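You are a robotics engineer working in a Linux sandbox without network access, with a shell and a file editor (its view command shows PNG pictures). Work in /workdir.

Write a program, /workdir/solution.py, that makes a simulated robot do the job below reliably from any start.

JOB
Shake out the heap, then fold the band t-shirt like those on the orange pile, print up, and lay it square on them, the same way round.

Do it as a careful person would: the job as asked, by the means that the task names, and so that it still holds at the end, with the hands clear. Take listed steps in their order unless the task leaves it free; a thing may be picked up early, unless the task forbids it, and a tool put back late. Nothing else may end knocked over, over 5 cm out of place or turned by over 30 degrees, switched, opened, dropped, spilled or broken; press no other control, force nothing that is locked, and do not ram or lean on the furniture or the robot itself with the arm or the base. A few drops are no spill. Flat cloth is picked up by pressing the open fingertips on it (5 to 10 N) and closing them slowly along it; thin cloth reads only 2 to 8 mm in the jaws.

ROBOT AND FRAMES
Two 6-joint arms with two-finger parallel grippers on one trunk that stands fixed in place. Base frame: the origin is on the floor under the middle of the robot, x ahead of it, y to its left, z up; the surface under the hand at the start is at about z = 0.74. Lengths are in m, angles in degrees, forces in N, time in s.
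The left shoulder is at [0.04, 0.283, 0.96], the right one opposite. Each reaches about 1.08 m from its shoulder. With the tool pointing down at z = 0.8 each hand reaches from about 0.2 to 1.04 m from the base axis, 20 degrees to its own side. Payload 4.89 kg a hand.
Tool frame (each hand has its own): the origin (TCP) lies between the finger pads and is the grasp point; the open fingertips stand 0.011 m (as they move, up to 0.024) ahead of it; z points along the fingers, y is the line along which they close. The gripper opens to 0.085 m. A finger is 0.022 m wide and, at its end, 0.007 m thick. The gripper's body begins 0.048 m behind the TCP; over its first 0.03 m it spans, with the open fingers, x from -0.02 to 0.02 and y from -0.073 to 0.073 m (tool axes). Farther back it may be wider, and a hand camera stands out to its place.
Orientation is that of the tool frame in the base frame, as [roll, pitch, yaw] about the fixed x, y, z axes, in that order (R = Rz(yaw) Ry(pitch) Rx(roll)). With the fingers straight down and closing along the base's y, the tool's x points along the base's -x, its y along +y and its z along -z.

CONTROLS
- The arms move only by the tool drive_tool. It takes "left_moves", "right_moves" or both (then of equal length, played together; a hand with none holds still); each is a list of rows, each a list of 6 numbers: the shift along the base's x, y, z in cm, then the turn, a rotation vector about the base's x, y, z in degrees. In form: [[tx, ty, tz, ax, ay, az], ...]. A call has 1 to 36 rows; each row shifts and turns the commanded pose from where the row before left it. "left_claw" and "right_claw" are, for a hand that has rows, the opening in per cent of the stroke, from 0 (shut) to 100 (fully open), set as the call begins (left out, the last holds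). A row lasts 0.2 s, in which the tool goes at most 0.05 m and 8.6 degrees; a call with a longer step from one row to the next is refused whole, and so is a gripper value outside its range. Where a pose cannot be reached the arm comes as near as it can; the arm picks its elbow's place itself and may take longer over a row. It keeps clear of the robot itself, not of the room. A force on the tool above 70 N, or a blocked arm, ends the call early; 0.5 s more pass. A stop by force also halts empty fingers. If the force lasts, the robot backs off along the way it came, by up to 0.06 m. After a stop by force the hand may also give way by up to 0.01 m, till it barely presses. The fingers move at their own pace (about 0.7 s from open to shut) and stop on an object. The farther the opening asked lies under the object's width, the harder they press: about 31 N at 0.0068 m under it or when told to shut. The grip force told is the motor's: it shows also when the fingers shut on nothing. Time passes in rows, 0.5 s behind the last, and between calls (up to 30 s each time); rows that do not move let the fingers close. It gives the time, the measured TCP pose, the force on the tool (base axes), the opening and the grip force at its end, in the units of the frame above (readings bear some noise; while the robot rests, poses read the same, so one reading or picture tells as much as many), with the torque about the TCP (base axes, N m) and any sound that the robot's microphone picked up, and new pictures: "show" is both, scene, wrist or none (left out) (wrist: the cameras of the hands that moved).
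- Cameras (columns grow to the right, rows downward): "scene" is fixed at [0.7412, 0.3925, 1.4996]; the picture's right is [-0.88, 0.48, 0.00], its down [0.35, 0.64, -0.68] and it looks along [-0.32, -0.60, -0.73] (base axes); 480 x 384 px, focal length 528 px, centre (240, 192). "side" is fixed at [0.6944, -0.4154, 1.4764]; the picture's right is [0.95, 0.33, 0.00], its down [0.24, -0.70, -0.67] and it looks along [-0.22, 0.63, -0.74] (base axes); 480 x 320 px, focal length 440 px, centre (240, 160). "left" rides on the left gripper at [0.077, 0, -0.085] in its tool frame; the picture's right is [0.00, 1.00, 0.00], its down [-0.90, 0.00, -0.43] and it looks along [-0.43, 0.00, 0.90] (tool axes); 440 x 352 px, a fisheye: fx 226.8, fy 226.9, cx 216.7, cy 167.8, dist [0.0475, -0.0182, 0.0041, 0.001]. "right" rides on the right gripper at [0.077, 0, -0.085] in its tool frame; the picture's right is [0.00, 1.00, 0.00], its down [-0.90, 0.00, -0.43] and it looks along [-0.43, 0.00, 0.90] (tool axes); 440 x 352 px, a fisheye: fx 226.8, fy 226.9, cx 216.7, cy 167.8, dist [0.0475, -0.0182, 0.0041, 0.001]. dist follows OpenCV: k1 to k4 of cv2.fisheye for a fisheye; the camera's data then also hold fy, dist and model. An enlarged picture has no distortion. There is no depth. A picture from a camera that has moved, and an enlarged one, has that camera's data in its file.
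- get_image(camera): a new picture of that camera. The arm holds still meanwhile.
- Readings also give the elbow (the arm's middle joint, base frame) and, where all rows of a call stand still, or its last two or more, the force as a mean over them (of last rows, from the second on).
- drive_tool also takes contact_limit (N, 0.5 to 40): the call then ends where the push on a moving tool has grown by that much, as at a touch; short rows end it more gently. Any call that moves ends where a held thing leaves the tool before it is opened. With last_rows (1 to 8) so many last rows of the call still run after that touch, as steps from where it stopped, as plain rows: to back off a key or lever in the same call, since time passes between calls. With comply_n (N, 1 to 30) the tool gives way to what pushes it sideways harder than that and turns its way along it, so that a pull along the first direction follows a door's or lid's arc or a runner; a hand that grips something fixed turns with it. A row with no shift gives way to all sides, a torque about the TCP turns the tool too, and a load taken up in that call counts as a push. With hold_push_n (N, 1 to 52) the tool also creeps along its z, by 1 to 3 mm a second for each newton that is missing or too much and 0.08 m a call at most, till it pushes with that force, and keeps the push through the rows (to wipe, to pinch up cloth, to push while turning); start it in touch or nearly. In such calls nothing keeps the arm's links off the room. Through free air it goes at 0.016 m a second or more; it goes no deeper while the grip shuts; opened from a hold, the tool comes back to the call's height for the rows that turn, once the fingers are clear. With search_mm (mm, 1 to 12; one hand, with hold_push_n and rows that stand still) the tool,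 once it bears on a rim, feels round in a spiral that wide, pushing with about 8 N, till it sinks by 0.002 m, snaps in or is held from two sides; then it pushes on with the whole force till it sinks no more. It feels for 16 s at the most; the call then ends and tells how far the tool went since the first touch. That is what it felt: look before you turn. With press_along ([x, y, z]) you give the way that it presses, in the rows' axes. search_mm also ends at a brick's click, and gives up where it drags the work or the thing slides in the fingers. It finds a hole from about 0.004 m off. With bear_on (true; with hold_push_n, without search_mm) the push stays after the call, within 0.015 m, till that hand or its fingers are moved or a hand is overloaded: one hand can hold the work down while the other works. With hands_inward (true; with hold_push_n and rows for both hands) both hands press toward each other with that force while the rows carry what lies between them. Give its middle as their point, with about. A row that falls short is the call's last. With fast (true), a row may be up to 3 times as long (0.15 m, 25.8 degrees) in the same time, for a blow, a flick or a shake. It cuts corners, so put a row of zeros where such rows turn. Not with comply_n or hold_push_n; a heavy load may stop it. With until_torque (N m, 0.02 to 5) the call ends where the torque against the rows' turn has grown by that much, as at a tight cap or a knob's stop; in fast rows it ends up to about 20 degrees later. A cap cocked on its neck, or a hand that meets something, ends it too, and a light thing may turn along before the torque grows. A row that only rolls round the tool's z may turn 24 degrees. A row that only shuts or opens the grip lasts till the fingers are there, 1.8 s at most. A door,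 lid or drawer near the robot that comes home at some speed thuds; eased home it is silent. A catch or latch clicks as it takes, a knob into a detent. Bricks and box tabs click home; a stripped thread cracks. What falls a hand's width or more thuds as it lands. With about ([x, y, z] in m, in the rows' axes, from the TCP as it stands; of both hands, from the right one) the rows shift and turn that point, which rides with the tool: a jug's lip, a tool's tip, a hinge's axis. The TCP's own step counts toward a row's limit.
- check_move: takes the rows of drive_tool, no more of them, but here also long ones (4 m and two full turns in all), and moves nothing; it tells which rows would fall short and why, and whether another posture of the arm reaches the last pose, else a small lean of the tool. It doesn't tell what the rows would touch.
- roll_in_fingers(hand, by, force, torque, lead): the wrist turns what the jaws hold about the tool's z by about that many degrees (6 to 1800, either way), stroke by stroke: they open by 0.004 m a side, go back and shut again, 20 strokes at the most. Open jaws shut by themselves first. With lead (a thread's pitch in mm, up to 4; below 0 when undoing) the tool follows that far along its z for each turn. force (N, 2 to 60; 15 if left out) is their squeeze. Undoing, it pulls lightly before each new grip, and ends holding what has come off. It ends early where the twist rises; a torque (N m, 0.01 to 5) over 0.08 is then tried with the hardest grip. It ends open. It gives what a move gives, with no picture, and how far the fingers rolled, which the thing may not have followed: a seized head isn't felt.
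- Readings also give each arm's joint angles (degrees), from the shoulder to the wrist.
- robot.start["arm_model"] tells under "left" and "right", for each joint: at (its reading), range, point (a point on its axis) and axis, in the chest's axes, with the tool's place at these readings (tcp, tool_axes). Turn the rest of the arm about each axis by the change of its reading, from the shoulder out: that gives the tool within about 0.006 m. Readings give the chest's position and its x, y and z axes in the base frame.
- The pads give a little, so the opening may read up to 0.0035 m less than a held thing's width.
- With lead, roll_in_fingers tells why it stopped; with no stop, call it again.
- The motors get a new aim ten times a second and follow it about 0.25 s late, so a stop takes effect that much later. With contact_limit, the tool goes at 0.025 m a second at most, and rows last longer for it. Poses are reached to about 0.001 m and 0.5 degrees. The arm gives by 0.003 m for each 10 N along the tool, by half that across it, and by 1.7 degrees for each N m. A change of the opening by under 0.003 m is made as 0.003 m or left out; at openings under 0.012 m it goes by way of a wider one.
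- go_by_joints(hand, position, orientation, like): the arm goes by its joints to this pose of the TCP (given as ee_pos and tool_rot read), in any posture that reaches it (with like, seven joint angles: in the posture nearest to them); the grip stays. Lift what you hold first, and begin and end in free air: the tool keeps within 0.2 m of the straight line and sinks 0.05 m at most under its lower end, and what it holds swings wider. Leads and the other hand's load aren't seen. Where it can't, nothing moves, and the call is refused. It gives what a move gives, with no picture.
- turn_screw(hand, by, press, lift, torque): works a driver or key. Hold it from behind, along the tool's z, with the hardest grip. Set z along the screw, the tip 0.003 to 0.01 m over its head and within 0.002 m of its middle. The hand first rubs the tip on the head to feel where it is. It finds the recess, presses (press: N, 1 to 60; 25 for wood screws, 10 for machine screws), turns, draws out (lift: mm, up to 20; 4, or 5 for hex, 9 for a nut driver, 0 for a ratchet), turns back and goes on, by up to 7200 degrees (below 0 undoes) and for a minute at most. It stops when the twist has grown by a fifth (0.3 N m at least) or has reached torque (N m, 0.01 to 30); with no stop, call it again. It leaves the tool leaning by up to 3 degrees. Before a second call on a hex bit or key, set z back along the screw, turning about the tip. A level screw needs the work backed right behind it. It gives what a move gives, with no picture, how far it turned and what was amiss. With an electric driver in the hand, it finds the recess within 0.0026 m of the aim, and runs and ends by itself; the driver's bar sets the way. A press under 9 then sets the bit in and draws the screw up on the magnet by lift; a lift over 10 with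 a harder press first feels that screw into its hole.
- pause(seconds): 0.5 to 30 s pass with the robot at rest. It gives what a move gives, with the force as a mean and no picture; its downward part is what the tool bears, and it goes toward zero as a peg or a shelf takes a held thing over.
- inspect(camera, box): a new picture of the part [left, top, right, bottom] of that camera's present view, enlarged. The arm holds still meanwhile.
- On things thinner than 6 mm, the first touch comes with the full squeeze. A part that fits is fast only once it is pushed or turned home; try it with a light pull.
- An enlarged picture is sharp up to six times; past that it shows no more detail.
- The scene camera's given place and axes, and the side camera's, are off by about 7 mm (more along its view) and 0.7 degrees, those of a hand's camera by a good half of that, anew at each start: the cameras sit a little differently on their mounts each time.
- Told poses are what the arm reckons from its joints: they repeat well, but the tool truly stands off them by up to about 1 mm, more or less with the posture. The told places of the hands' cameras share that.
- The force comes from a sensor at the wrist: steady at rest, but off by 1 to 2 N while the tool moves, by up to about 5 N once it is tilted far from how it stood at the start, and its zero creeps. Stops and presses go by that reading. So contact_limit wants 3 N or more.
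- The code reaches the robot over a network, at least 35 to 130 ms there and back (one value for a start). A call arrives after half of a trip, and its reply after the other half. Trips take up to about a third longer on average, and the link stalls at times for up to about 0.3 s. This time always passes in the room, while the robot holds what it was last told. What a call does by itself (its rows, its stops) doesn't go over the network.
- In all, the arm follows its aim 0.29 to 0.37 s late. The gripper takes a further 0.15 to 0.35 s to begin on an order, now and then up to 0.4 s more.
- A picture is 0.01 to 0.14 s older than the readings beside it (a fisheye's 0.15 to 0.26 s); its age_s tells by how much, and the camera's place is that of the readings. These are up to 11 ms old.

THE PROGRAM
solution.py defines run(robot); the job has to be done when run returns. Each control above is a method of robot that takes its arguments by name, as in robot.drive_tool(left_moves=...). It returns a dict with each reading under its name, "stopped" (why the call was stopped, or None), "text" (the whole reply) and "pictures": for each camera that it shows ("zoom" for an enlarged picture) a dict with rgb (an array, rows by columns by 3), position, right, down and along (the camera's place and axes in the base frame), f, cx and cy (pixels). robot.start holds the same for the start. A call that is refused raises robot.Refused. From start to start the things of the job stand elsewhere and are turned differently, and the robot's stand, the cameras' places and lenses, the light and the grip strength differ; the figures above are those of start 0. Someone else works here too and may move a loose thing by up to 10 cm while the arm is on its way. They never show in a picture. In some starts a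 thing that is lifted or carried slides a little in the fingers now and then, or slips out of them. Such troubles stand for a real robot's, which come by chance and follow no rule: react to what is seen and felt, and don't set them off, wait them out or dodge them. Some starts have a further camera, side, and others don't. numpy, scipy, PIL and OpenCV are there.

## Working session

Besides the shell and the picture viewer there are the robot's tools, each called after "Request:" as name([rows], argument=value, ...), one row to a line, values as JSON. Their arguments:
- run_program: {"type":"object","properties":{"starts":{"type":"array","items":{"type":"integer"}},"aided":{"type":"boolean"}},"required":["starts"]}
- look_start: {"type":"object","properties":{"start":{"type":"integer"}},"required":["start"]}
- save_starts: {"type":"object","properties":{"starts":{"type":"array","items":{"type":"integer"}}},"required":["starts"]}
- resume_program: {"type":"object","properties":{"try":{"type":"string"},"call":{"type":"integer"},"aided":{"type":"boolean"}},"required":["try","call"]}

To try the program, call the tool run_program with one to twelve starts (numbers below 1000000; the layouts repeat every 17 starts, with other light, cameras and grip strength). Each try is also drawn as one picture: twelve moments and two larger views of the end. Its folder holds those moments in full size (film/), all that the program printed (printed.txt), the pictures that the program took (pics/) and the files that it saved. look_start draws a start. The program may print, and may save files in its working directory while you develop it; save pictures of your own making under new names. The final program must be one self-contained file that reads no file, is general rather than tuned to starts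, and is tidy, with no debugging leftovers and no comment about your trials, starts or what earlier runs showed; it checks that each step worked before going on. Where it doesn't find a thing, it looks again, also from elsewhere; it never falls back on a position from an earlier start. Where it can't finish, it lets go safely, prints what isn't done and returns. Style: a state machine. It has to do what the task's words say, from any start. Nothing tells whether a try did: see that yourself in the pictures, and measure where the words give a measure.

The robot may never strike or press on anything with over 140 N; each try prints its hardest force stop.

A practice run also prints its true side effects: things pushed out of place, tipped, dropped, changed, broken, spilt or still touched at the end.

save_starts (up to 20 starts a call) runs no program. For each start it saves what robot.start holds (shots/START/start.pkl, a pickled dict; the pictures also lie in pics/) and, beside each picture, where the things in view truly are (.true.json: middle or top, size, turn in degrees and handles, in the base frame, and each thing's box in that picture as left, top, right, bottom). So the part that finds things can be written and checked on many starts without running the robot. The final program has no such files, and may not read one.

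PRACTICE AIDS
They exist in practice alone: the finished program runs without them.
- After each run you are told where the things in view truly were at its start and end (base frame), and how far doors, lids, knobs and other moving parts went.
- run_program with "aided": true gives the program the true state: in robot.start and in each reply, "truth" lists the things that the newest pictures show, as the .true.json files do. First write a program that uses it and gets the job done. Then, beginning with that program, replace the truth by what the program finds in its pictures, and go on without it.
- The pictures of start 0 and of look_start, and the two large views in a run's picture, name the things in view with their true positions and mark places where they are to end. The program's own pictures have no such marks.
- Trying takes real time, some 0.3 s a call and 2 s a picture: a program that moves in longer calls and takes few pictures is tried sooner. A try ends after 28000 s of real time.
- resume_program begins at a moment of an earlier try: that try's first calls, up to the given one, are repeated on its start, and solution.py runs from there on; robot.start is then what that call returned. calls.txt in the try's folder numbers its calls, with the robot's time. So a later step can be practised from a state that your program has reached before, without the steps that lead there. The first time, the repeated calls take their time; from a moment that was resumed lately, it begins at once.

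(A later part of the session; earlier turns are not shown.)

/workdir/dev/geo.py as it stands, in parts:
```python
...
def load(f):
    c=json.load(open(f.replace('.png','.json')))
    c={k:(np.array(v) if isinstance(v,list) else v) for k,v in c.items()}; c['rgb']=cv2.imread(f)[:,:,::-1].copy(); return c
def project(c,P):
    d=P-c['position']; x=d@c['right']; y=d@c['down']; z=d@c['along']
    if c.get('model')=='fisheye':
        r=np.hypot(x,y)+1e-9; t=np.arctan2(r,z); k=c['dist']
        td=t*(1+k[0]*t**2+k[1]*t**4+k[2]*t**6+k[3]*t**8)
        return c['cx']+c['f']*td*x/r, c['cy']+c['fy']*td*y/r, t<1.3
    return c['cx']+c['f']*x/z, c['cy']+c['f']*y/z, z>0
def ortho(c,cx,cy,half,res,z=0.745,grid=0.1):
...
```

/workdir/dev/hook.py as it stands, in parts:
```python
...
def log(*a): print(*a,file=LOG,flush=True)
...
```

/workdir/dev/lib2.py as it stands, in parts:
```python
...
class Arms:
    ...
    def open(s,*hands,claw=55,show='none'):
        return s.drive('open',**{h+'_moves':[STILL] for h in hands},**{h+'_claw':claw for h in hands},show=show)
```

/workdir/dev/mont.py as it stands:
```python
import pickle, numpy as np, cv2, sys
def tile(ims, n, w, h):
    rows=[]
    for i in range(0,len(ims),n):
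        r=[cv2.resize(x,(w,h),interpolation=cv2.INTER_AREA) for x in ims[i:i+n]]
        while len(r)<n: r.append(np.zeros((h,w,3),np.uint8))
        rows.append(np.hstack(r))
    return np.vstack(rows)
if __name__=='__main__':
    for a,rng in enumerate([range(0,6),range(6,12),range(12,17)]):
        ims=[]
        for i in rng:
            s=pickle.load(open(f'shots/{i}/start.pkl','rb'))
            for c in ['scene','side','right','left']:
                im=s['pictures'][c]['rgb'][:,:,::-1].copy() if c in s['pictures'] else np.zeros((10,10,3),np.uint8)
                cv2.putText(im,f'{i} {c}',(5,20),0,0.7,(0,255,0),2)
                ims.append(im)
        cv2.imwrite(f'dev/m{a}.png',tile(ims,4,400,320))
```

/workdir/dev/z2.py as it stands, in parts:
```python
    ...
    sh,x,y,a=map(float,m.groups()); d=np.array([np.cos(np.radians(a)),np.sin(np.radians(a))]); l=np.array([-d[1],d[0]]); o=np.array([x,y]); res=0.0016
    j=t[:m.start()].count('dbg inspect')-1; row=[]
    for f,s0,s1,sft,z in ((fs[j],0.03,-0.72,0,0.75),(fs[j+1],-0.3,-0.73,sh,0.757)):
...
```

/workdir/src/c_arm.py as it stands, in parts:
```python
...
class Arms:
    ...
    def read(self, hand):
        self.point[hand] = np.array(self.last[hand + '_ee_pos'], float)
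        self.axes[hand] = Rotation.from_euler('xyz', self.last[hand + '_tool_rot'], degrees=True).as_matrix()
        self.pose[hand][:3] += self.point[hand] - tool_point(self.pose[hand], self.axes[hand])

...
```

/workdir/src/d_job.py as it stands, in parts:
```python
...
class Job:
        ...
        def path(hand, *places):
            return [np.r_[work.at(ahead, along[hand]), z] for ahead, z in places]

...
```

View /tmp/a.png

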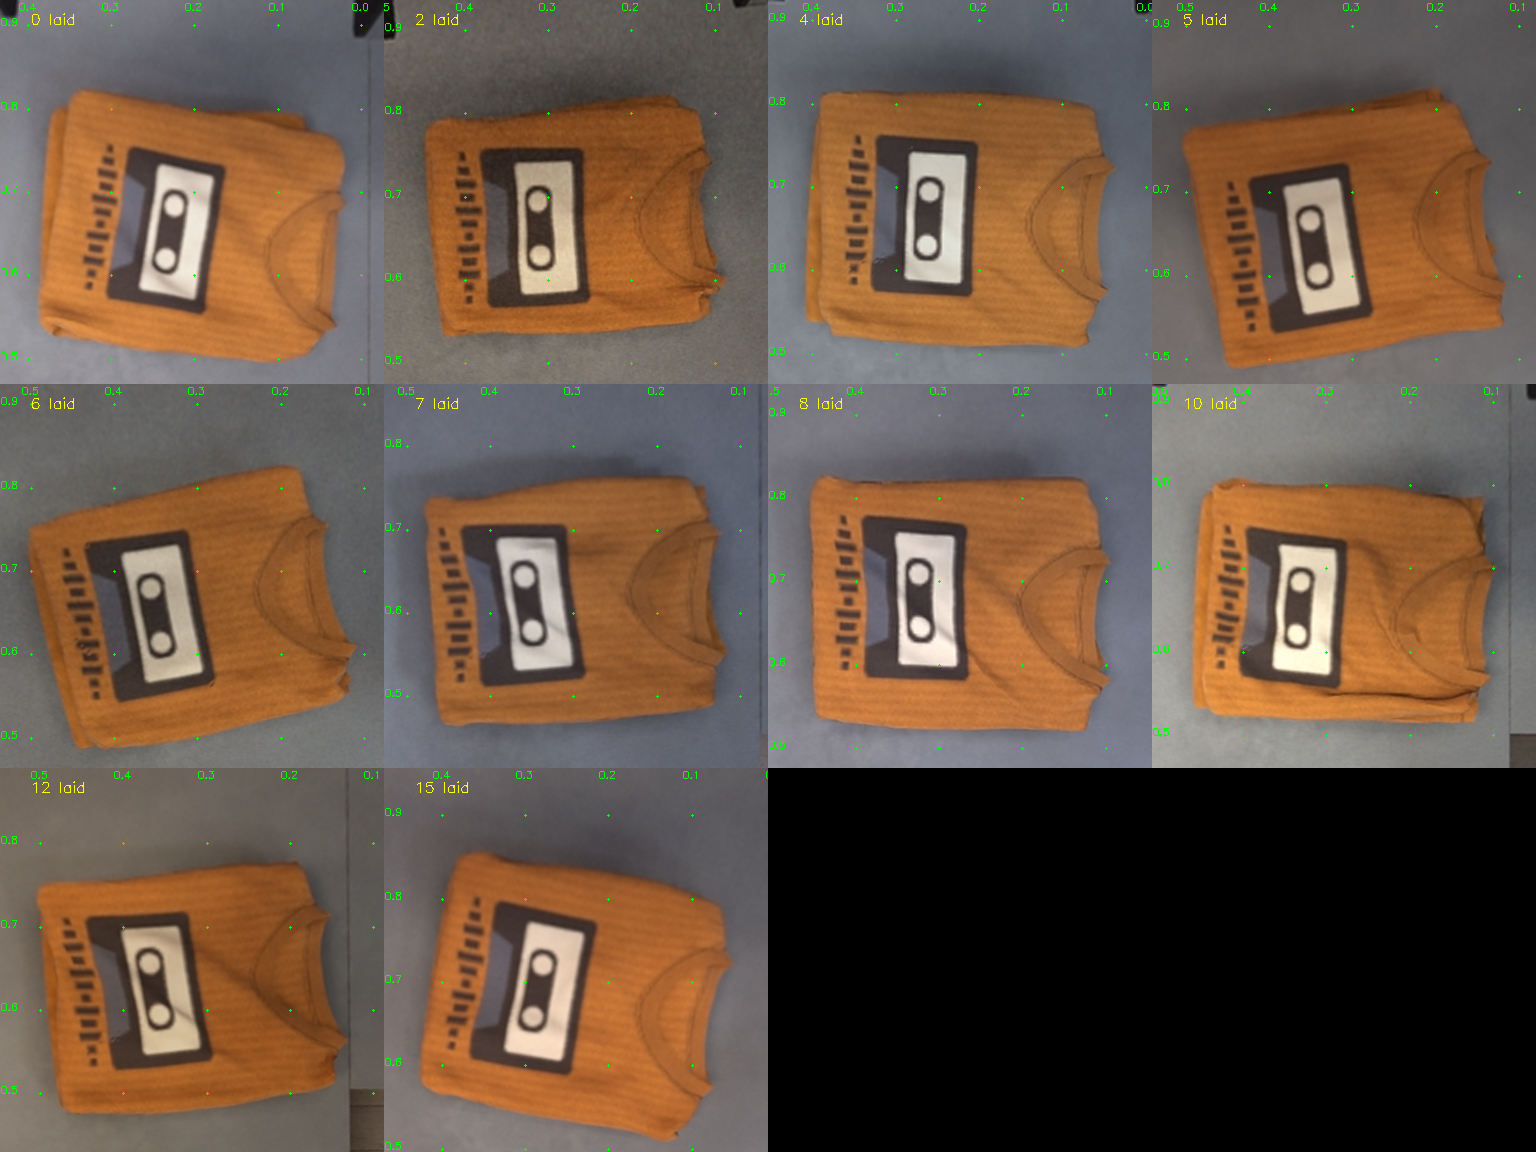

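```bash
cd /workdir && cat dev/geo.py | head -60; ls runs/016_start4/pics | head -60; ls start0/pics shots | head -40
```

```text
import json,cv2,numpy as np
def load(f):
    c=json.load(open(f.replace('.png','.json')))
    c={k:(np.array(v) if isinstance(v,list) else v) for k,v in c.items()}; c['rgb']=cv2.imread(f)[:,:,::-1].copy(); return c
def project(c,P):
    d=P-c['position']; x=d@c['right']; y=d@c['down']; z=d@c['along']
    if c.get('model')=='fisheye':
        r=np.hypot(x,y)+1e-9; t=np.arctan2(r,z); k=c['dist']
        td=t*(1+k[0]*t**2+k[1]*t**4+k[2]*t**6+k[3]*t**8)
        return c['cx']+c['f']*td*x/r, c['cy']+c['fy']*td*y/r, t<1.3
    return c['cx']+c['f']*x/z, c['cy']+c['f']*y/z, z>0
def ortho(c,cx,cy,half,res,z=0.745,grid=0.1):
    X,Y=np.meshgrid(np.arange(cx+half,cx-half,-res),np.arange(cy+half,cy-half,-res),indexing='ij')
    u,v,ok=project(c,np.dstack([X,Y,np.full_like(X,z)]))
    im=cv2.remap(c['rgb'],u.astype('f'),v.astype('f'),cv2.INTER_CUBIC); im[~ok]=0
    im=im[:,:,::-1].copy()
    if grid:
        for g in np.arange(-1.5,1.5,grid):
            for h in np.arange(-1.5,1.5,grid):
                cv2.circle(im,(int((cy+half-h)/res),int((cx+half-g)/res)),1,(0,255,0),-1)
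            cv2.putText(im,f'{g:.1f}',(0,int((cx+half-g)/res)),0,0.35,(0,255,0)); cv2.putText(im,f'{g:.1f}',(int((cy+half-g)/res)-10,10),0,0.35,(0,255,0))
    return im
000_left.json
000_left.png
000_right.json
000_right.png
000_scene.json
000_scene.png
000_side.json
000_side.png
001_left.json
001_left.png
001_right.json
001_right.png
002_left.json
002_left.png
002_right.json
002_right.png
005_left.json
005_left.png
010_left.json
010_left.png
010_right.json
010_right.png
012_right.json
012_right.png
022_left.json
022_left.png
023_left.json
023_left.png
034_left.json
034_left.png
034_right.json
034_right.png
035_zoom.json
035_zoom.png
036_left.json
036_left.png
036_right.json
036_right.png
043_left.json
043_left.png
043_right.json
043_right.png
044_zoom.json
044_zoom.png
047_left.json
047_left.png
047_right.json
047_right.png
058_left.json
058_left.png
058_right.json
058_right.png
059_zoom.json
059_zoom.png
073_left.json
073_left.png
073_right.json
073_right.png
074_zoom.json
074_zoom.png
shots:
0
1
10
11
12
13
14
15
16
2
3
4
5
6
7
8
9

start0/pics:
000_left.json
000_left.png
000_right.json
000_right.png
000_scene.json
000_scene.png
000_side.json
000_side.png
```

```bash
cd /workdir && cat > /tmp/p.py <<'E'
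import sys; sys.path.insert(0,'dev')
from geo import *
import math
ims=[]
for f,(x,y,a) in (('runs/016_start4/pics/002_left.png',(0.452,0.537,10)),('runs/016_start4/pics/059_zoom.png',None)) if 0 else ():
    pass
import glob,ast
for k in (4,6,15):
    L=open(f'runs/016_start{k}/log.txt').read().split('\n')
    i=[j for j,l in enumerate(L) if 'carry/dbg inspect' in l][0]
    n=sum('dbg inspect' in l for l in L[:i]); f=sorted(glob.glob(f'runs/016_start{k}/pics/*_zoom.png'))[n]
    P=[ast.literal_eval(l[8:]) for l in L[i:i+4] if l.startswith('      P')]
    c=load(f.replace('zoom','left').replace(f[-12:-9],'%03d'%(int(f[-12:-9])-1))) if 0 else load(f)
    p=P[0]; a=math.radians(p['yaw']+90); d=np.array([math.cos(a),math.sin(a)]); l=np.array([-d[1],d[0]]); res=0.0008
    S,A=np.meshgrid(np.arange(-0.23,0.23,res),np.arange(0.18,-0.18,-res)); Q=np.array(p['centre'][:2])+S[...,None]*d+A[...,None]*l
    u,v,ok=project(c,np.dstack([Q,np.full(S.shape,0.775)])); im=cv2.remap(c['rgb'],u.astype('f'),v.astype('f'),cv2.INTER_CUBIC)[...,::-1].copy()
    cv2.rectangle(im,(int((0.23-0.186)/res),int((0.18-0.143)/res)),(int((0.23+0.186)/res),int((0.18+0.143)/res)),(0,255,0),1)
    ims.append(im); print(P)
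cv2.imwrite('/tmp/a.png',np.hstack(ims))
E
python /tmp/p.py; python -c "
import json;print(json.load(open('shots/4/pics/000_scene.true.json')))" 2>/dev/null | cut -c1-1500; ls shots/4/pics
```

```text
{'time_s': 0.0, 'things': [{'name': 'band t-shirt', 'centre': [0.692, -0.106, 0.784], 'corners': [[0.573, -0.163, 0.742], [0.75, -0.187, 0.802], [0.783, -0.037, 0.743], [0.565, -0.007, 0.747]], 'top_z': 0.885, 'own_corners': [[0.708, -0.013, 0.744], [0.708, -0.121, 0.742], [0.587, 0.003, 0.752], [0.767, -0.055, 0.741]], 'lies_open': 0.12, 'neck': [0.634, -0.206, 0.744], 'box': [217, 251, 389, 384]}]}
000_left.json
000_left.png
000_left.true.json
000_right.json
000_right.png
000_right.true.json
000_scene.json
000_scene.png
000_scene.true.json
000_side.json
000_side.png
000_side.true.jsonTraceback (most recent call last):
  File "/tmp/p.py", line 14, in <module>
    p=P[0]; a=math.radians(p['yaw']+90); d=np.array([math.cos(a),math.sin(a)]); l=np.array([-d[1],d[0]]); res=0.0008
      ~^^^
IndexError: list index out of range
```

View /tmp/a.png

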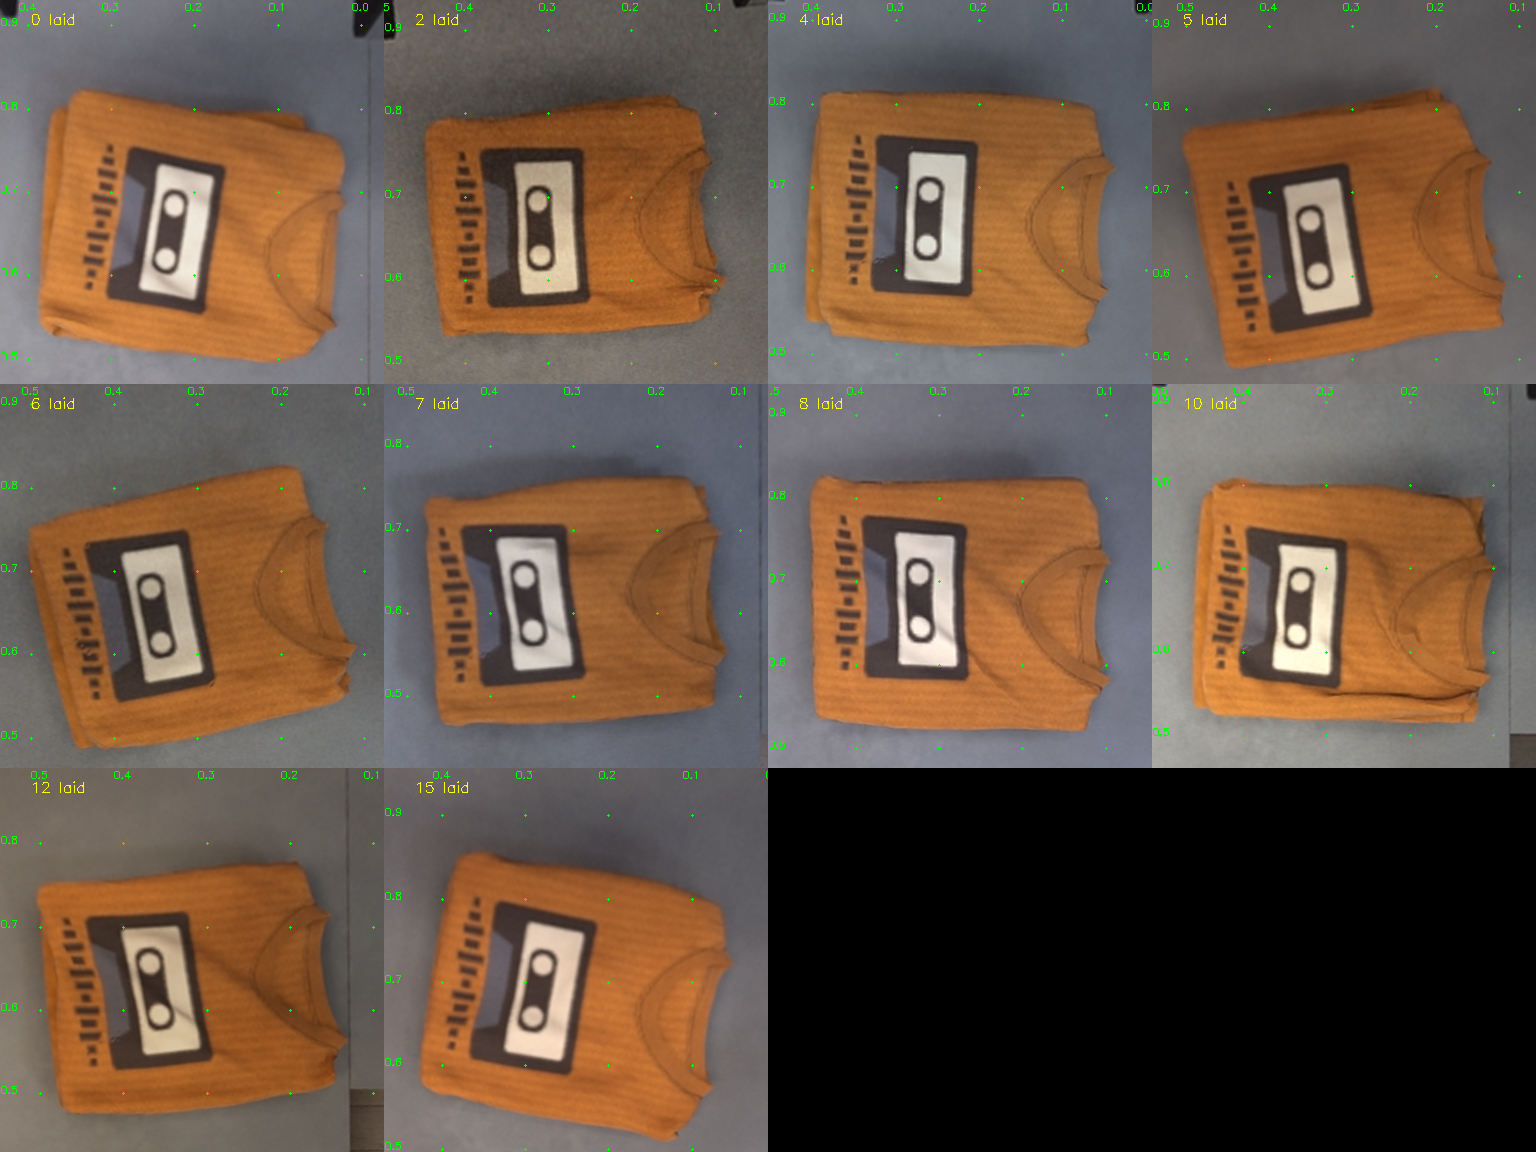

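```bash
cd /workdir && sed -i "s/for l in L\[i:i+4\] if l.startswith('      P')\]/for l in L[i:i+16] if l.startswith('      P')]/; s/(4,6,15)/(0,5,15)/" /tmp/p.py && python /tmp/p.py
```

```text
[{'name': 'folded band t-shirt', 'centre': [0.675, 0.207, 0.769], 'size': [0.286, 0.372, 0.02], 'yaw': 178.0, 'tilt': 0, 'foot_top_z': [0.76, 0.779]}, {'name': 'folded band t-shirt', 'centre': [0.672, 0.194, 0.749], 'size': [0.286, 0.372, 0.02], 'yaw': 177.0, 'tilt': 0, 'foot_top_z': [0.736, 0.762]}]
[{'name': 'folded band t-shirt', 'centre': [0.674, 0.309, 0.769], 'size': [0.286, 0.372, 0.02], 'yaw': -168.0, 'tilt': 0, 'foot_top_z': [0.76, 0.779]}, {'name': 'folded band t-shirt', 'centre': [0.68, 0.296, 0.749], 'size': [0.286, 0.372, 0.02], 'yaw': -169.0, 'tilt': 0, 'foot_top_z': [0.736, 0.762]}]
[{'name': 'folded band t-shirt', 'centre': [0.687, 0.24, 0.769], 'size': [0.286, 0.372, 0.02], 'yaw': 171.0, 'tilt': 0, 'foot_top_z': [0.76, 0.779]}, {'name': 'folded band t-shirt', 'centre': [0.681, 0.227, 0.749], 'size': [0.286, 0.372, 0.02], 'yaw': 169.0, 'tilt': 0, 'foot_top_z': [0.736, 0.762]}]
```

View /tmp/a.png

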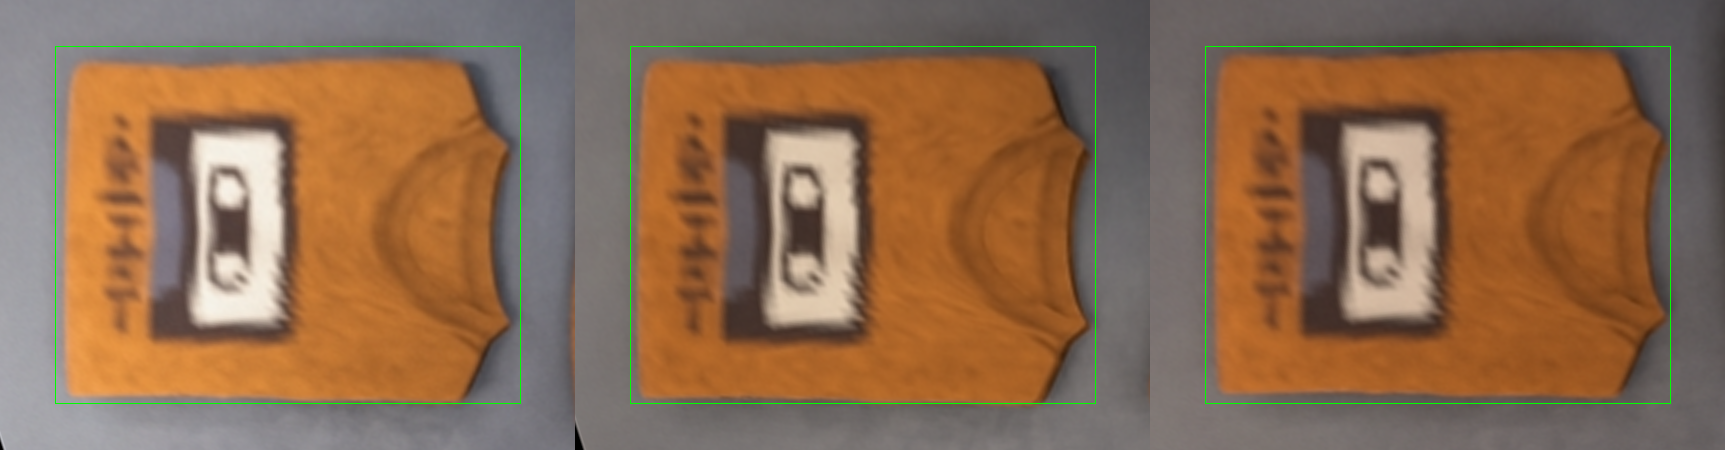

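```bash
cd /workdir && grep -v '^      P' runs/016_start3/log.txt | sed -E 's/clk [0-9.]+ \(\+[0-9.]+\)//' | cut -c1-260 | head -50; ls runs/016_start3/pics runs/016_start3 runs/016_start3/film | tr '\n' ' '; grep -h -E 'diag' runs/01[036]_start*/log.txt | head -60
```

```text
layout 3 {'DRAG_Z': 0.85, 'DRAG_SPEED': 0.15, 'COLLAR_GRIP': {'left': (0.018, 0.018, 0.03), 'right': (0.024, 0.013, 0.013)}}
[1] survey n6  real 4 | l [0.5152, 0.5, 1.3229] F[-0.2, 0.0, -0.1] op 0.0853 ff 0.0 | r [0.6249, -0.1504, 1.3232] F[-0.6, 0.3, 0.1] op 0.0853 ff 0.0 
      T {'centre': [0.765, -0.018, 0.784], 'corners': [[0.604, -0.013, 0.747], [0.739, -0.146, 0.749], [0.859, -0.048, 0.802], [0.798, 0.092, 0.743]], 'top_z': 0.885, 'own_corners': [[0.722, 0.067, 0.744], [0.787, -0.02, 0.742], [0.616, 0.009, 0.752], [0.795, 
[2] survey/look n4  real 3 | l [0.5352, 0.4932, 1.1929] F[-0.1, 0.2, -0.2] op 0.0853 ff 0.0 | r [0.6544, -0.0757, 1.3265] F[-0.3, 0.6, -0.1] op 0.0853 ff 0.1 
      T {'centre': [0.765, -0.018, 0.784], 'corners': [[0.604, -0.013, 0.747], [0.739, -0.146, 0.749], [0.859, -0.048, 0.802], [0.798, 0.092, 0.743]], 'top_z': 0.885, 'own_corners': [[0.722, 0.067, 0.744], [0.787, -0.02, 0.742], [0.616, 0.009, 0.752], [0.795, 
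[3] lift n6  real 2 | r [0.4498, -0.6199, 1.1431] F[-0.4, 0.3, -0.3] op 0.0853 ff 0.1 
[4] lift/pinch n6  real 3 | l [0.6607, -0.0077, 0.8341] F[-0.3, -0.4, 0.1] op 0.0472 ff 0.0 
      T {'centre': [0.765, -0.018, 0.784], 'corners': [[0.604, -0.013, 0.747], [0.739, -0.146, 0.749], [0.859, -0.048, 0.802], [0.798, 0.092, 0.743]], 'top_z': 0.885, 'own_corners': [[0.722, 0.067, 0.744], [0.787, -0.02, 0.742], [0.616, 0.009, 0.752], [0.795, 
   * changed 0.0
[5] lift/pinch n4  real 39 | l [0.6626, -0.0099, 0.7666] F[-1.3, -1.5, 9.6] op 0.0489 ff 2.5 
[6] lift/pinch/claws n1  real 47 | l [0.6626, -0.0111, 0.7706] F[0.4, -3.8, 15.1] op 0.0076 ff 16.7 
[7] lift n11  real 70 | l [0.6801, -0.0472, 1.5714] F[-4.9, 3.9, 3.4] op 0.0064 ff 13.5 
[8] lift n10  real 58 | l [0.8641, 0.5396, 1.1761] F[-0.1, 0.9, -0.6] op 0.006 ff 12.8 | r [0.7068, -0.0356, 1.144] F[-1.3, 0.6, 0.0] op 0.0853 ff 0.0 
      T {'centre': [0.837, 0.413, 0.856], 'corners': [[0.856, 0.586, 1.123], [0.783, 0.154, 0.749], [0.867, 0.185, 0.75], [0.884, 0.575, 1.15]], 'top_z': 1.178, 'own_corners': [[0.831, 0.188, 0.754], [0.773, 0.372, 0.753], [0.877, 0.578, 1.156], [0.773, 0.178,
[9] take_tail/pinch n4  real 24 | r [0.7906, 0.1725, 0.836] F[0.0, -0.1, 0.3] op 0.0472 ff 0.0 
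      T {'centre': [0.837, 0.413, 0.856], 'corners': [[0.855, 0.586, 1.124], [0.783, 0.154, 0.749], [0.867, 0.185, 0.75], [0.884, 0.574, 1.151]], 'top_z': 1.178, 'own_corners': [[0.831, 0.188, 0.754], [0.772, 0.372, 0.753], [0.876, 0.578, 1.157], [0.773, 0.178
   * changed 0.0
[10] take_tail/pinch n4  real 22 | r [0.7929, 0.1727, 0.7648] F[0.2, 1.0, 2.4] op 0.0476 ff 0.3 
[11] take_tail/pinch/claws n1  real 46 | r [0.7932, 0.1734, 0.7677] F[-1.2, 0.3, 5.7] op 0.0036 ff 20.2 
[12] take_tail n10  real 63 | l [0.6577, 0.3349, 1.3026] F[-0.1, -0.3, -0.9] op 0.006 ff 13.0 | r [0.6589, -0.267, 1.3018] F[-0.5, 1.1, -1.1] op 0.0036 ff 19.7 
[13] take_tail/tauten n3  real 38 STOP stopped in row 2 (right hand): the force on the tool changed by as much as was asked; the commanded pose now lies on the | l [0.6581, 0.3832, 1.3024] F[0.0, -3.5, -1.0] op 0.006 ff 12.8 J[-9.6, 18.7, 0.0, 43.7, 62.4, 89.6
[14] take_tail n12  real 78 | l [0.9168, 0.3054, 0.8443] F[-0.2, 0.1, -0.3] op 0.006 ff 12.8 | r [0.9829, -0.2576, 0.8082] F[-0.4, 0.5, -0.4] op 0.0036 ff 19.4 
[15] take_tail/release/claws n1  real 24 | l [0.9168, 0.3055, 0.8433] F[-0.1, 0.1, -0.2] op 0.0468 ff 0.1 
[16] find_shoulder n7  real 41 | l [0.7434, 0.0798, 1.1943] F[-0.1, 0.4, -0.3] op 0.0853 ff 0.0 
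      T {'centre': [0.858, 0.071, 0.75], 'corners': [[0.617, 0.331, 0.753], [0.65, -0.15, 0.755], [0.982, -0.28, 0.798], [0.958, 0.355, 0.758]], 'top_z': 0.802, 'own_corners': [[0.676, -0.131, 0.741], [0.643, 0.311, 0.742], [0.886, 0.372, 0.741], [0.984, -0.26
   * diag -1 0.0091 False -151.5 [-0.203  0.311]
[17] find_shoulder/release/claws n1  real 18 | r [0.983, -0.2573, 0.8084] F[-1.0, -0.2, 0.7] op 0.0472 ff 0.0 
[18] find_shoulder n2  real 6 | r [0.9813, -0.2581, 0.9594] F[-1.0, 0.6, 0.6] op 0.0472 ff 0.0 
[19] lift n6  real 3 | r [0.4499, -0.6198, 1.1441] F[-0.8, 0.7, -0.7] op 0.0472 ff 0.0 
[20] lift/pinch n5  real 3 | l [0.9098, 0.3316, 0.8335] F[-0.2, 0.1, -0.2] op 0.0472 ff 0.1 
      T {'centre': [0.859, 0.071, 0.749], 'corners': [[0.617, 0.331, 0.753], [0.65, -0.15, 0.755], [1.022, -0.287, 0.75], [0.961, 0.356, 0.758]], 'top_z': 0.784, 'own_corners': [[0.676, -0.131, 0.741], [0.643, 0.311, 0.742], [0.885, 0.372, 0.741], [0.992, -0.2
   * changed 0.006
[21] lift/pinch n4  real 13 | l [0.9102, 0.3323, 0.7641] F[-0.3, 0.3, 2.4] op 0.0476 ff 0.1 
[22] lift/pinch/claws n1  real 102 | l [0.9111, 0.3322, 0.7666] F[0.3, -0.5, 6.7] op 0.0064 ff 10.2 
[23] lift n12  real 82 | l [0.6809, -0.0477, 1.5728] F[-4.3, 3.7, 3.4] op 0.0052 ff 19.4 
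[24] lift n10  real 53 | l [0.8641, 0.5401, 1.1751] F[-0.4, 0.8, -0.7] op 0.0052 ff 19.5 | r [0.707, -0.0342, 1.1446] F[-0.6, 0.8, 0.0] op 0.0853 ff 0.0 
      T {'centre': [0.843, 0.424, 0.873], 'corners': [[0.701, 0.187, 0.742], [0.849, 0.186, 0.747], [0.949, 0.496, 0.812], [0.85, 0.598, 1.153]], 'top_z': 1.188, 'own_corners': [[0.701, 0.187, 0.742], [0.95, 0.425, 0.742], [0.859, 0.574, 1.139], [0.83, 0.206, 
[25] take_tail/pinch n4  real 26 | r [0.7148, 0.2058, 0.835] F[0.0, 1.0, 0.4] op 0.0472 ff 0.0 
      T {'centre': [0.842, 0.423, 0.874], 'corners': [[0.701, 0.187, 0.742], [0.849, 0.186, 0.747], [0.956, 0.48, 0.776], [0.85, 0.598, 1.155]], 'top_z': 1.189, 'own_corners': [[0.701, 0.187, 0.742], [0.95, 0.425, 0.742], [0.859, 0.574, 1.141], [0.83, 0.206, 0
   * changed 0.0
[26] take_tail/pinch n4  real 31 | r [0.7155, 0.2056, 0.7643] F[-0.2, 0.6, 2.0] op 0.0476 ff 0.4 
[27] take_tail/pinch/claws n1  real 81 | r [0.7165, 0.2057, 0.7671] F[1.1, 0.6, 5.7] op 0.0041 ff 4.8 
[28] take_tail/pinch n1  real 15 | r [0.716, 0.2052, 0.7671] F[1.2, 0.9, 2.6] op 0.0036 ff 4.2 
[29] take_tail/pinch/claws n1  real 24 | r [0.7157, 0.2057, 0.7669] F[-0.2, 0.2, 2.3] op 0.0144 ff 0.2 
[30] take_tail/pinch/claws n1  real 24 | r [0.7159, 0.2056, 0.7669] F[-0.1, -0.1, 2.3] op 0.0024 ff 19.7 
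[31] take_tail n10  real 83 | l [0.6574, 0.3331, 1.3028] F[-0.2, -0.5, -1.2] op 0.0052 ff 19.5 | r [0.6574, -0.2636, 1.3022] F[-0.4, 1.1, -0.9] op 0.0024 ff 19.9 
[32] take_tail/tauten n3  real 69 STOP stopped in row 2 (right hand): the force on the tool changed by as much as was asked; the commanded pose now lies on the | l [0.6572, 0.3989, 1.3023] F[-0.2, -2.8, -0.9] op 0.0052 ff 20.0 J[-11.0, 18.1, 0.0, 44.6, 63.2, 8
[33] take_tail n12  real 86 | l [0.9178, 0.3208, 0.8442] F[-0.3, -0.2, -0.2] op 0.0052 ff 20.2 | r [0.9832, -0.2728, 0.8076] F[-0.4, 0.3, 0.2] op 0.0024 ff 19.5 
[34] take_tail/release/claws n1  real 27 | l [0.9178, 0.3208, 0.8443] F[-0.3, 0.1, 0.0] op 0.0472 ff 0.0 
[35] find_shoulder n7  real 39 | l [0.7438, 0.0782, 1.1949] F[0.1, 0.3, -0.3] op 0.0853 ff 0.1 
runs/016_start3: calls.txt film film.png log.txt pics printed.txt solution.py  runs/016_start3/film: 00_0s.png 01_13s.png 02_19s.png 03_32s.png 04_44s.png 05_51s.png 06_64s.png 07_74s.png 08_90s.png 09_102s.png 10_109s.png 11_118s.png  runs/016_start3/pics: 000_left.json 000_left.png 000_right.json 000_right.png 000_scene.json 000_scene.png 000_side.json 000_side.png 001_left.json 001_left.png 001_right.json 001_right.png 002_left.json 002_left.png 002_right.json 002_right.png 005_left.json 005_left.png 010_left.json 010_left.png 010_right.json 010_right.png 012_right.json 012_right.png 022_left.json 022_left.png 027_left.json 027_left.png 033_left.json 033_left.png 033_right.json 033_right.png 035_right.json 035_right.png 048_left.json 048_left.png 049_left.json 049_left.png 061_left.json 061_left.png 061_right.json 061_right.png 062_zoom.json 062_zoom.png    * diag 1 0.0034 True 130.5 [-0.589  0.249]
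   * diag 1 0.0036 True 130.5 [-0.535  0.203]
   * diag 1 0.0045 True 136.5 [-0.565  0.256]
   * diag 1 0.0034 True 132.0 [-0.592  0.256]
   * diag 1 0.003 True 133.0 [-0.559  0.253]
   * diag 1 0.0045 True 134.0 [-0.574  0.241]
   * diag 1 0.0032 True 133.5 [-0.531  0.229]
   * diag 1 0.0029 True 130.5 [-0.549  0.219]
   * diag 1 0.0031 True 132.0 [-0.578  0.246]
   * diag 1 0.0032 True 132.0 [-0.543  0.236]
   * diag 1 0.0072 False 131.5 [-0.561  0.309]
   * diag 1 0.0044 True 137.0 [-0.557  0.243]
   * diag 1 0.0038 True 132.0 [-0.58   0.244]
   * diag 1 0.0036 True 131.5 [-0.567  0.247]
   * diag 1 0.0043 True 133.5 [-0.573  0.241]
   * diag 1 0.0044 True 134.0 [-0.583  0.258]
   * diag 1 0.0034 True 133.5 [-0.559  0.255]
   * diag 1 0.0033 True 133.0 [-0.56   0.236]
   * diag -1 0.0094 False -151.5 [-0.211  0.298]
   * diag 1 0.0087 False 121.5 [-0.559  0.223]
   * diag 1 0.0047 False 133.5 [-0.576  0.276]
   * diag 1 0.0034 False 133.5 [-0.546  0.247]
   * diag 1 0.0033 True 130.5 [-0.528  0.208]
   * diag 1 0.0042 True 136.0 [-0.56   0.237]
   * diag 1 0.0032 True 133.0 [-0.554  0.235]
   * diag 1 0.0037 True 130.5 [-0.592  0.242]
   * diag 1 0.0031 True 131.5 [-0.539  0.199]
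   * diag 1 0.0035 True 130.0 [-0.528  0.2  ]
   * diag 1 0.0032 True 132.0 [-0.564  0.242]
   * diag 1 0.0038 True 135.5 [-0.572  0.257]
   * diag -1 0.0091 False -151.5 [-0.203  0.311]
   * diag 1 0.0069 False 126.5 [-0.563  0.238]
   * diag 1 0.0042 True 130.5 [-0.584  0.24 ]
   * diag 1 0.0037 True 132.0 [-0.59  0.25]
   * diag 1 0.0047 True 134.0 [-0.569  0.258]
   * diag 1 0.003 True 131.5 [-0.531  0.208]
   * diag 1 0.0031 True 134.0 [-0.567  0.236]
   * diag 1 0.0038 True 131.0 [-0.569  0.228]
```

```bash
cd /workdir && grep -v '^      P' runs/016_start3/log.txt | sed -E 's/clk [0-9.]+ \(\+[0-9.]+\)//' | cut -c1-200 | tail -n +51 | grep -v '^      T'; grep -E 'diag' runs/01[036]_start*/log.txt | grep False; cat > /tmp/p.py <<'E'
import sys; sys.path.insert(0,'dev')
from geo import *
from mont import tile
ims=[]
for f,x,y,h in (('002_right',.76,0,.25),('010_right',.8,.25,.35),('022_left',.8,.05,.45),('033_right',.8,.25,.35),('048_left',.8,.05,.45),('061_right',.72,0,.5)):
    ims.append(ortho(load(f'runs/016_start3/pics/{f}.png'),x,y,h,h/240))
cv2.imwrite('/tmp/a.png',tile(ims,3,480,480))
E
python /tmp/p.py
```

```text
   * diag 1 0.0069 False 126.5 [-0.563  0.238]
[36] shake/pinch n4  real 24 | l [0.748, 0.1982, 0.8341] F[-0.1, -0.4, -0.2] op 0.0472 ff 0.1 
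   * changed 0.0
[37] shake/pinch n4  real 17 | l [0.7488, 0.1994, 0.764] F[-0.1, -0.3, 2.2] op 0.0476 ff 0.2 
[38] shake/pinch/claws n1  real 39 | l [0.7493, 0.1993, 0.7664] F[-0.5, -0.9, 6.5] op 0.0036 ff 19.6 
[39] shake n11  real 52 | l [0.6076, 0.1793, 1.3115] F[-0.4, -0.5, -1.3] op 0.0036 ff 19.6 | r [0.605, -0.3505, 1.3943] F[-0.4, 1.3, -0.8] op 0.0024 ff 19.8 
[40] shake/tauten n2  real 39 | l [0.6081, 0.236, 1.3121] F[-0.1, -3.6, -0.7] op 0.0036 ff 20.0 | r [0.6056, -0.4074, 1.3952] F[-0.5, 3.5, -0.4] op 0.0024 ff 19.4 
[41] shake n11  real 33 | l [0.3677, 0.2295, 1.3121] F[-0.1, -1.5, -0.7] op 0.0036 ff 19.8 | r [0.367, -0.4004, 1.394] F[-0.2, 1.6, -1.4] op 0.0024 ff 19.8 
[42] shake n20  real 62 | l [0.9656, 0.2296, 0.7774] F[-0.6, -0.6, 0.1] op 0.0036 ff 19.5 | r [0.8866, -0.4011, 0.78] F[0.4, 1.7, 0.4] op 0.0024 ff 19.6 
[43] shake/release/claws n1  real 22 | l [0.9663, 0.2301, 0.7776] F[-0.3, 0.3, 0.1] op 0.0472 ff 0.0 | r [0.8865, -0.4008, 0.7798] F[0.2, 0.8, 0.6] op 0.0463 ff 0.1 
[44] assess/look n9  real 19 | l [0.5374, 0.4952, 1.1933] F[-0.1, -0.4, -0.3] op 0.0853 ff 0.0 | r [0.6029, -0.0929, 1.3561] F[-0.6, 0.7, 0.1] op 0.0853 ff 0.1 
   * assess 87.8 0.681 0.494 0.669 False
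[45] assess/dbg inspect
   * flat 0.0135 86.5 [0.335 0.362]
runs/010_start7/log.txt:   * diag 1 0.0072 False 131.5 [-0.561  0.309]
runs/013_start3/log.txt:   * diag -1 0.0094 False -151.5 [-0.211  0.298]
runs/013_start3/log.txt:   * diag 1 0.0087 False 121.5 [-0.559  0.223]
runs/013_start4/log.txt:   * diag 1 0.0047 False 133.5 [-0.576  0.276]
runs/013_start5/log.txt:   * diag 1 0.0034 False 133.5 [-0.546  0.247]
runs/016_start3/log.txt:   * diag -1 0.0091 False -151.5 [-0.203  0.311]
runs/016_start3/log.txt:   * diag 1 0.0069 False 126.5 [-0.563  0.238]
```

View /tmp/a.png

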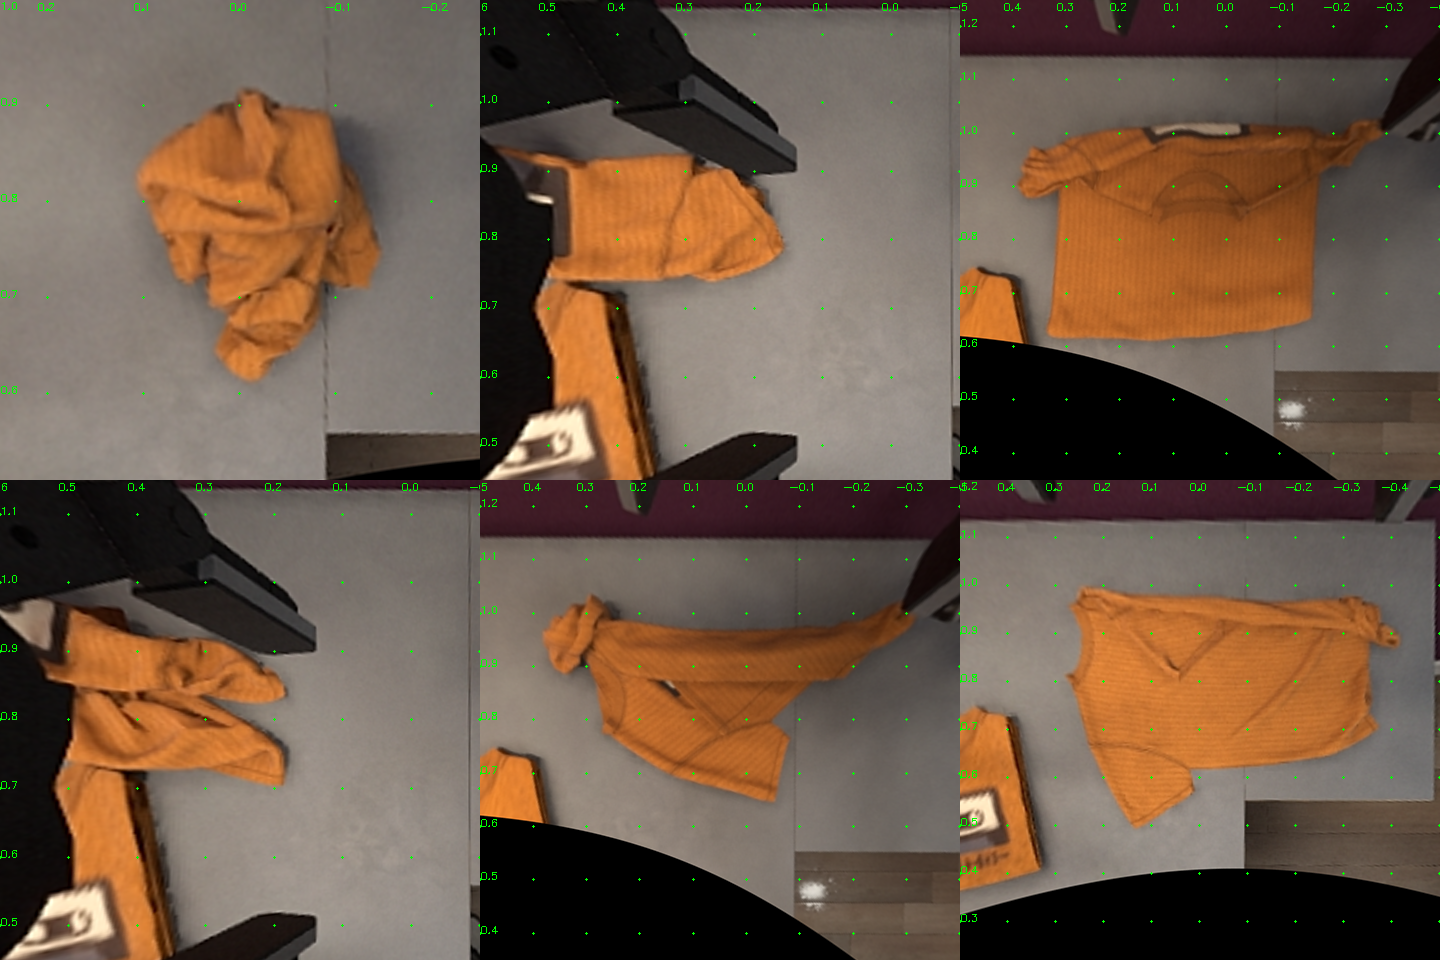

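```bash
cd /workdir && cat > /tmp/p.py <<'E'
import glob,ast,re,numpy as np
for run in ('010','013','016'):
  for k in range(17):
    try: L=open(f'runs/{run}_start{k}/log.txt').read().split('\n')
    except: continue
    T=lambda i:next(ast.literal_eval(l[8:]) for l in L[i:] if l.startswith('      T'))
    try:
        i=[j for j,l in enumerate(L) if re.match(r'\[\d+\] lift/pinch/claws',l)][0]; g=np.array(ast.literal_eval(re.search(r'l (\[.*?\])',L[i])[1])); op=re.search(r'op (\S+)',L[i])[1]
        t0=T(0); oc=np.array(t0['own_corners']); c=np.array(t0['centre']); d=(oc[2]-c)[:2]; d/=np.linalg.norm(d); n=np.array([-d[1],d[0]])
        j=[j for j,l in enumerate(L) if re.match(r'\[\d+\] take_tail/pinch',l)][0]; t=T(j); o=np.array(t['own_corners'])
        print(run,k,'heapdir %4d'%np.degrees(np.arctan2(d[1],d[0])),'grip %3d %3d'%tuple(1000*np.array([(g-oc[2])[:2]@d,(g-oc[2])[:2]@n])),op,'hemB-sleeveB dy %4d dx %4d'%(1000*(o[3,1]-o[0,1]),1000*(o[3,0]-o[0,0])),[l for l in L if 'diag' in l][0][9:30])
    except Exception as e: print(run,k,e)
E
python /tmp/p.py; grep -A1 '^\[44\]' runs/016_start3/log.txt | tail -1
```

```text
010 0 heapdir  142 grip -38  24 0.0076 hemB-sleeveB dy  114 dx -111  1 0.0034 True 130.5 
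010 2 heapdir  172 grip -46  16 0.0076 hemB-sleeveB dy  124 dx  -54  1 0.0045 True 134.0 
010 3 heapdir  169 grip -49  10 0.008 hemB-sleeveB dy  104 dx  -91  1 0.0032 True 133.5 
010 4 heapdir  133 grip -41  26 0.0096 hemB-sleeveB dy  107 dx  -31  1 0.0029 True 130.5 
010 5 heapdir  153 grip -39  14 0.0061 hemB-sleeveB dy  182 dx  -64  1 0.0031 True 132.0 
010 7 heapdir  155 grip -46  16 0.0076 hemB-sleeveB dy  150 dx  -56  1 0.0032 True 132.0 
010 8 heapdir  154 grip -43  10 0.0076 hemB-sleeveB dy  130 dx  -67  1 0.0044 True 137.0 
010 9 heapdir  153 grip -45  16 0.0077 hemB-sleeveB dy  168 dx  -74  1 0.0038 True 132.0 
010 10 heapdir  148 grip -41  18 0.0072 hemB-sleeveB dy  106 dx  -56  1 0.0036 True 130.5 
010 12 heapdir  137 grip -45  18 0.0087 hemB-sleeveB dy  158 dx  -53  1 0.0045 True 136.5 
010 13 heapdir  145 grip -35  17 0.0059 hemB-sleeveB dy  177 dx   21  1 0.0034 True 132.0 
010 15 heapdir  171 grip -38  10 0.0077 hemB-sleeveB dy  142 dx  -67  1 0.003 True 133.0 [
013 0 heapdir  142 grip -38  24 0.008 hemB-sleeveB dy  166 dx  -73  1 0.0036 True 131.5 
013 2 heapdir  172 grip -45  16 0.0071 hemB-sleeveB dy  120 dx  -90  1 0.0033 True 133.0 
013 3 heapdir  169 grip -49  10 0.008 hemB-sleeveB dy  -45 dx  -60  -1 0.0094 False -151
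013 4 heapdir  133 grip -41  26 0.0096 hemB-sleeveB dy  169 dx   74  1 0.0047 False 133.5
013 5 heapdir  153 grip -38  17 0.0065 hemB-sleeveB dy  162 dx  -91  1 0.0034 False 133.5
013 7 heapdir  155 grip -47  16 0.0076 hemB-sleeveB dy  113 dx  -93  1 0.0033 True 130.5 
013 8 heapdir  154 grip -43  10 0.0076 hemB-sleeveB dy  130 dx  -67  1 0.0042 True 136.0 
013 9 heapdir  153 grip -45  16 0.0073 hemB-sleeveB dy  130 dx  -92  1 0.0032 True 133.0 
013 10 heapdir  148 grip -41  18 0.0068 hemB-sleeveB dy  146 dx  -50  1 0.0043 True 133.5 
013 13 heapdir  145 grip -35  16 0.0059 hemB-sleeveB dy  168 dx  -10  1 0.0044 True 134.0 
013 15 heapdir  171 grip -35  12 0.0083 hemB-sleeveB dy  186 dx  -17  1 0.0034 True 133.5 
013 16 list index out of range
016 0 heapdir  142 grip -37  23 0.0076 hemB-sleeveB dy  111 dx  -97  1 0.0037 True 130.5 
016 2 heapdir  172 grip -45  16 0.0071 hemB-sleeveB dy  127 dx  -92  1 0.0038 True 135.5 
016 3 heapdir  169 grip -49  11 0.0076 hemB-sleeveB dy  -10 dx  -57  -1 0.0091 False -151
016 4 heapdir  133 grip -41  26 0.0089 hemB-sleeveB dy  146 dx -103  1 0.0042 True 130.5 
016 5 heapdir  153 grip -38  18 0.0084 hemB-sleeveB dy  204 dx  -29  1 0.0037 True 132.0 
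016 6 heapdir  140 grip -42  22 0.0088 hemB-sleeveB dy  219 dx   53  1 0.0047 True 134.0 
016 7 heapdir  155 grip -46  16 0.0076 hemB-sleeveB dy  107 dx  -18  1 0.003 True 131.5 [
016 8 heapdir  154 grip -42  11 0.0072 hemB-sleeveB dy  146 dx  -45  1 0.0031 True 134.0 
016 9 heapdir  153 grip -45  18 0.0084 hemB-sleeveB dy  157 dx  -66  1 0.0038 True 131.0 
016 10 heapdir  148 grip -41  18 0.008 hemB-sleeveB dy   98 dx  -30  1 0.0031 True 131.5 
016 12 heapdir  137 grip -46  16 0.0076 hemB-sleeveB dy  102 dx  -44  1 0.0035 True 130.0 
016 15 heapdir  171 grip -36  12 0.0071 hemB-sleeveB dy  157 dx  -73  1 0.0032 True 132.0 
      T {'centre': [0.816, -0.039, 0.747], 'corners': [[0.489, 0.14, 0.745], [0.703, -0.371, 0.743], [0.956, -0.353, 0.745], [0.942, 0.269, 0.766]], 'top_z': 0.779, 'own_corners': [[0.87, -0.404, 0.742], [0.721, -0.352, 0.742], [0.511, 0.155, 0.748], [0.814, 0.07, 0.758]], 'lies_open': 0.65, 'neck': [0.871, 0.255, 0.742]}
```

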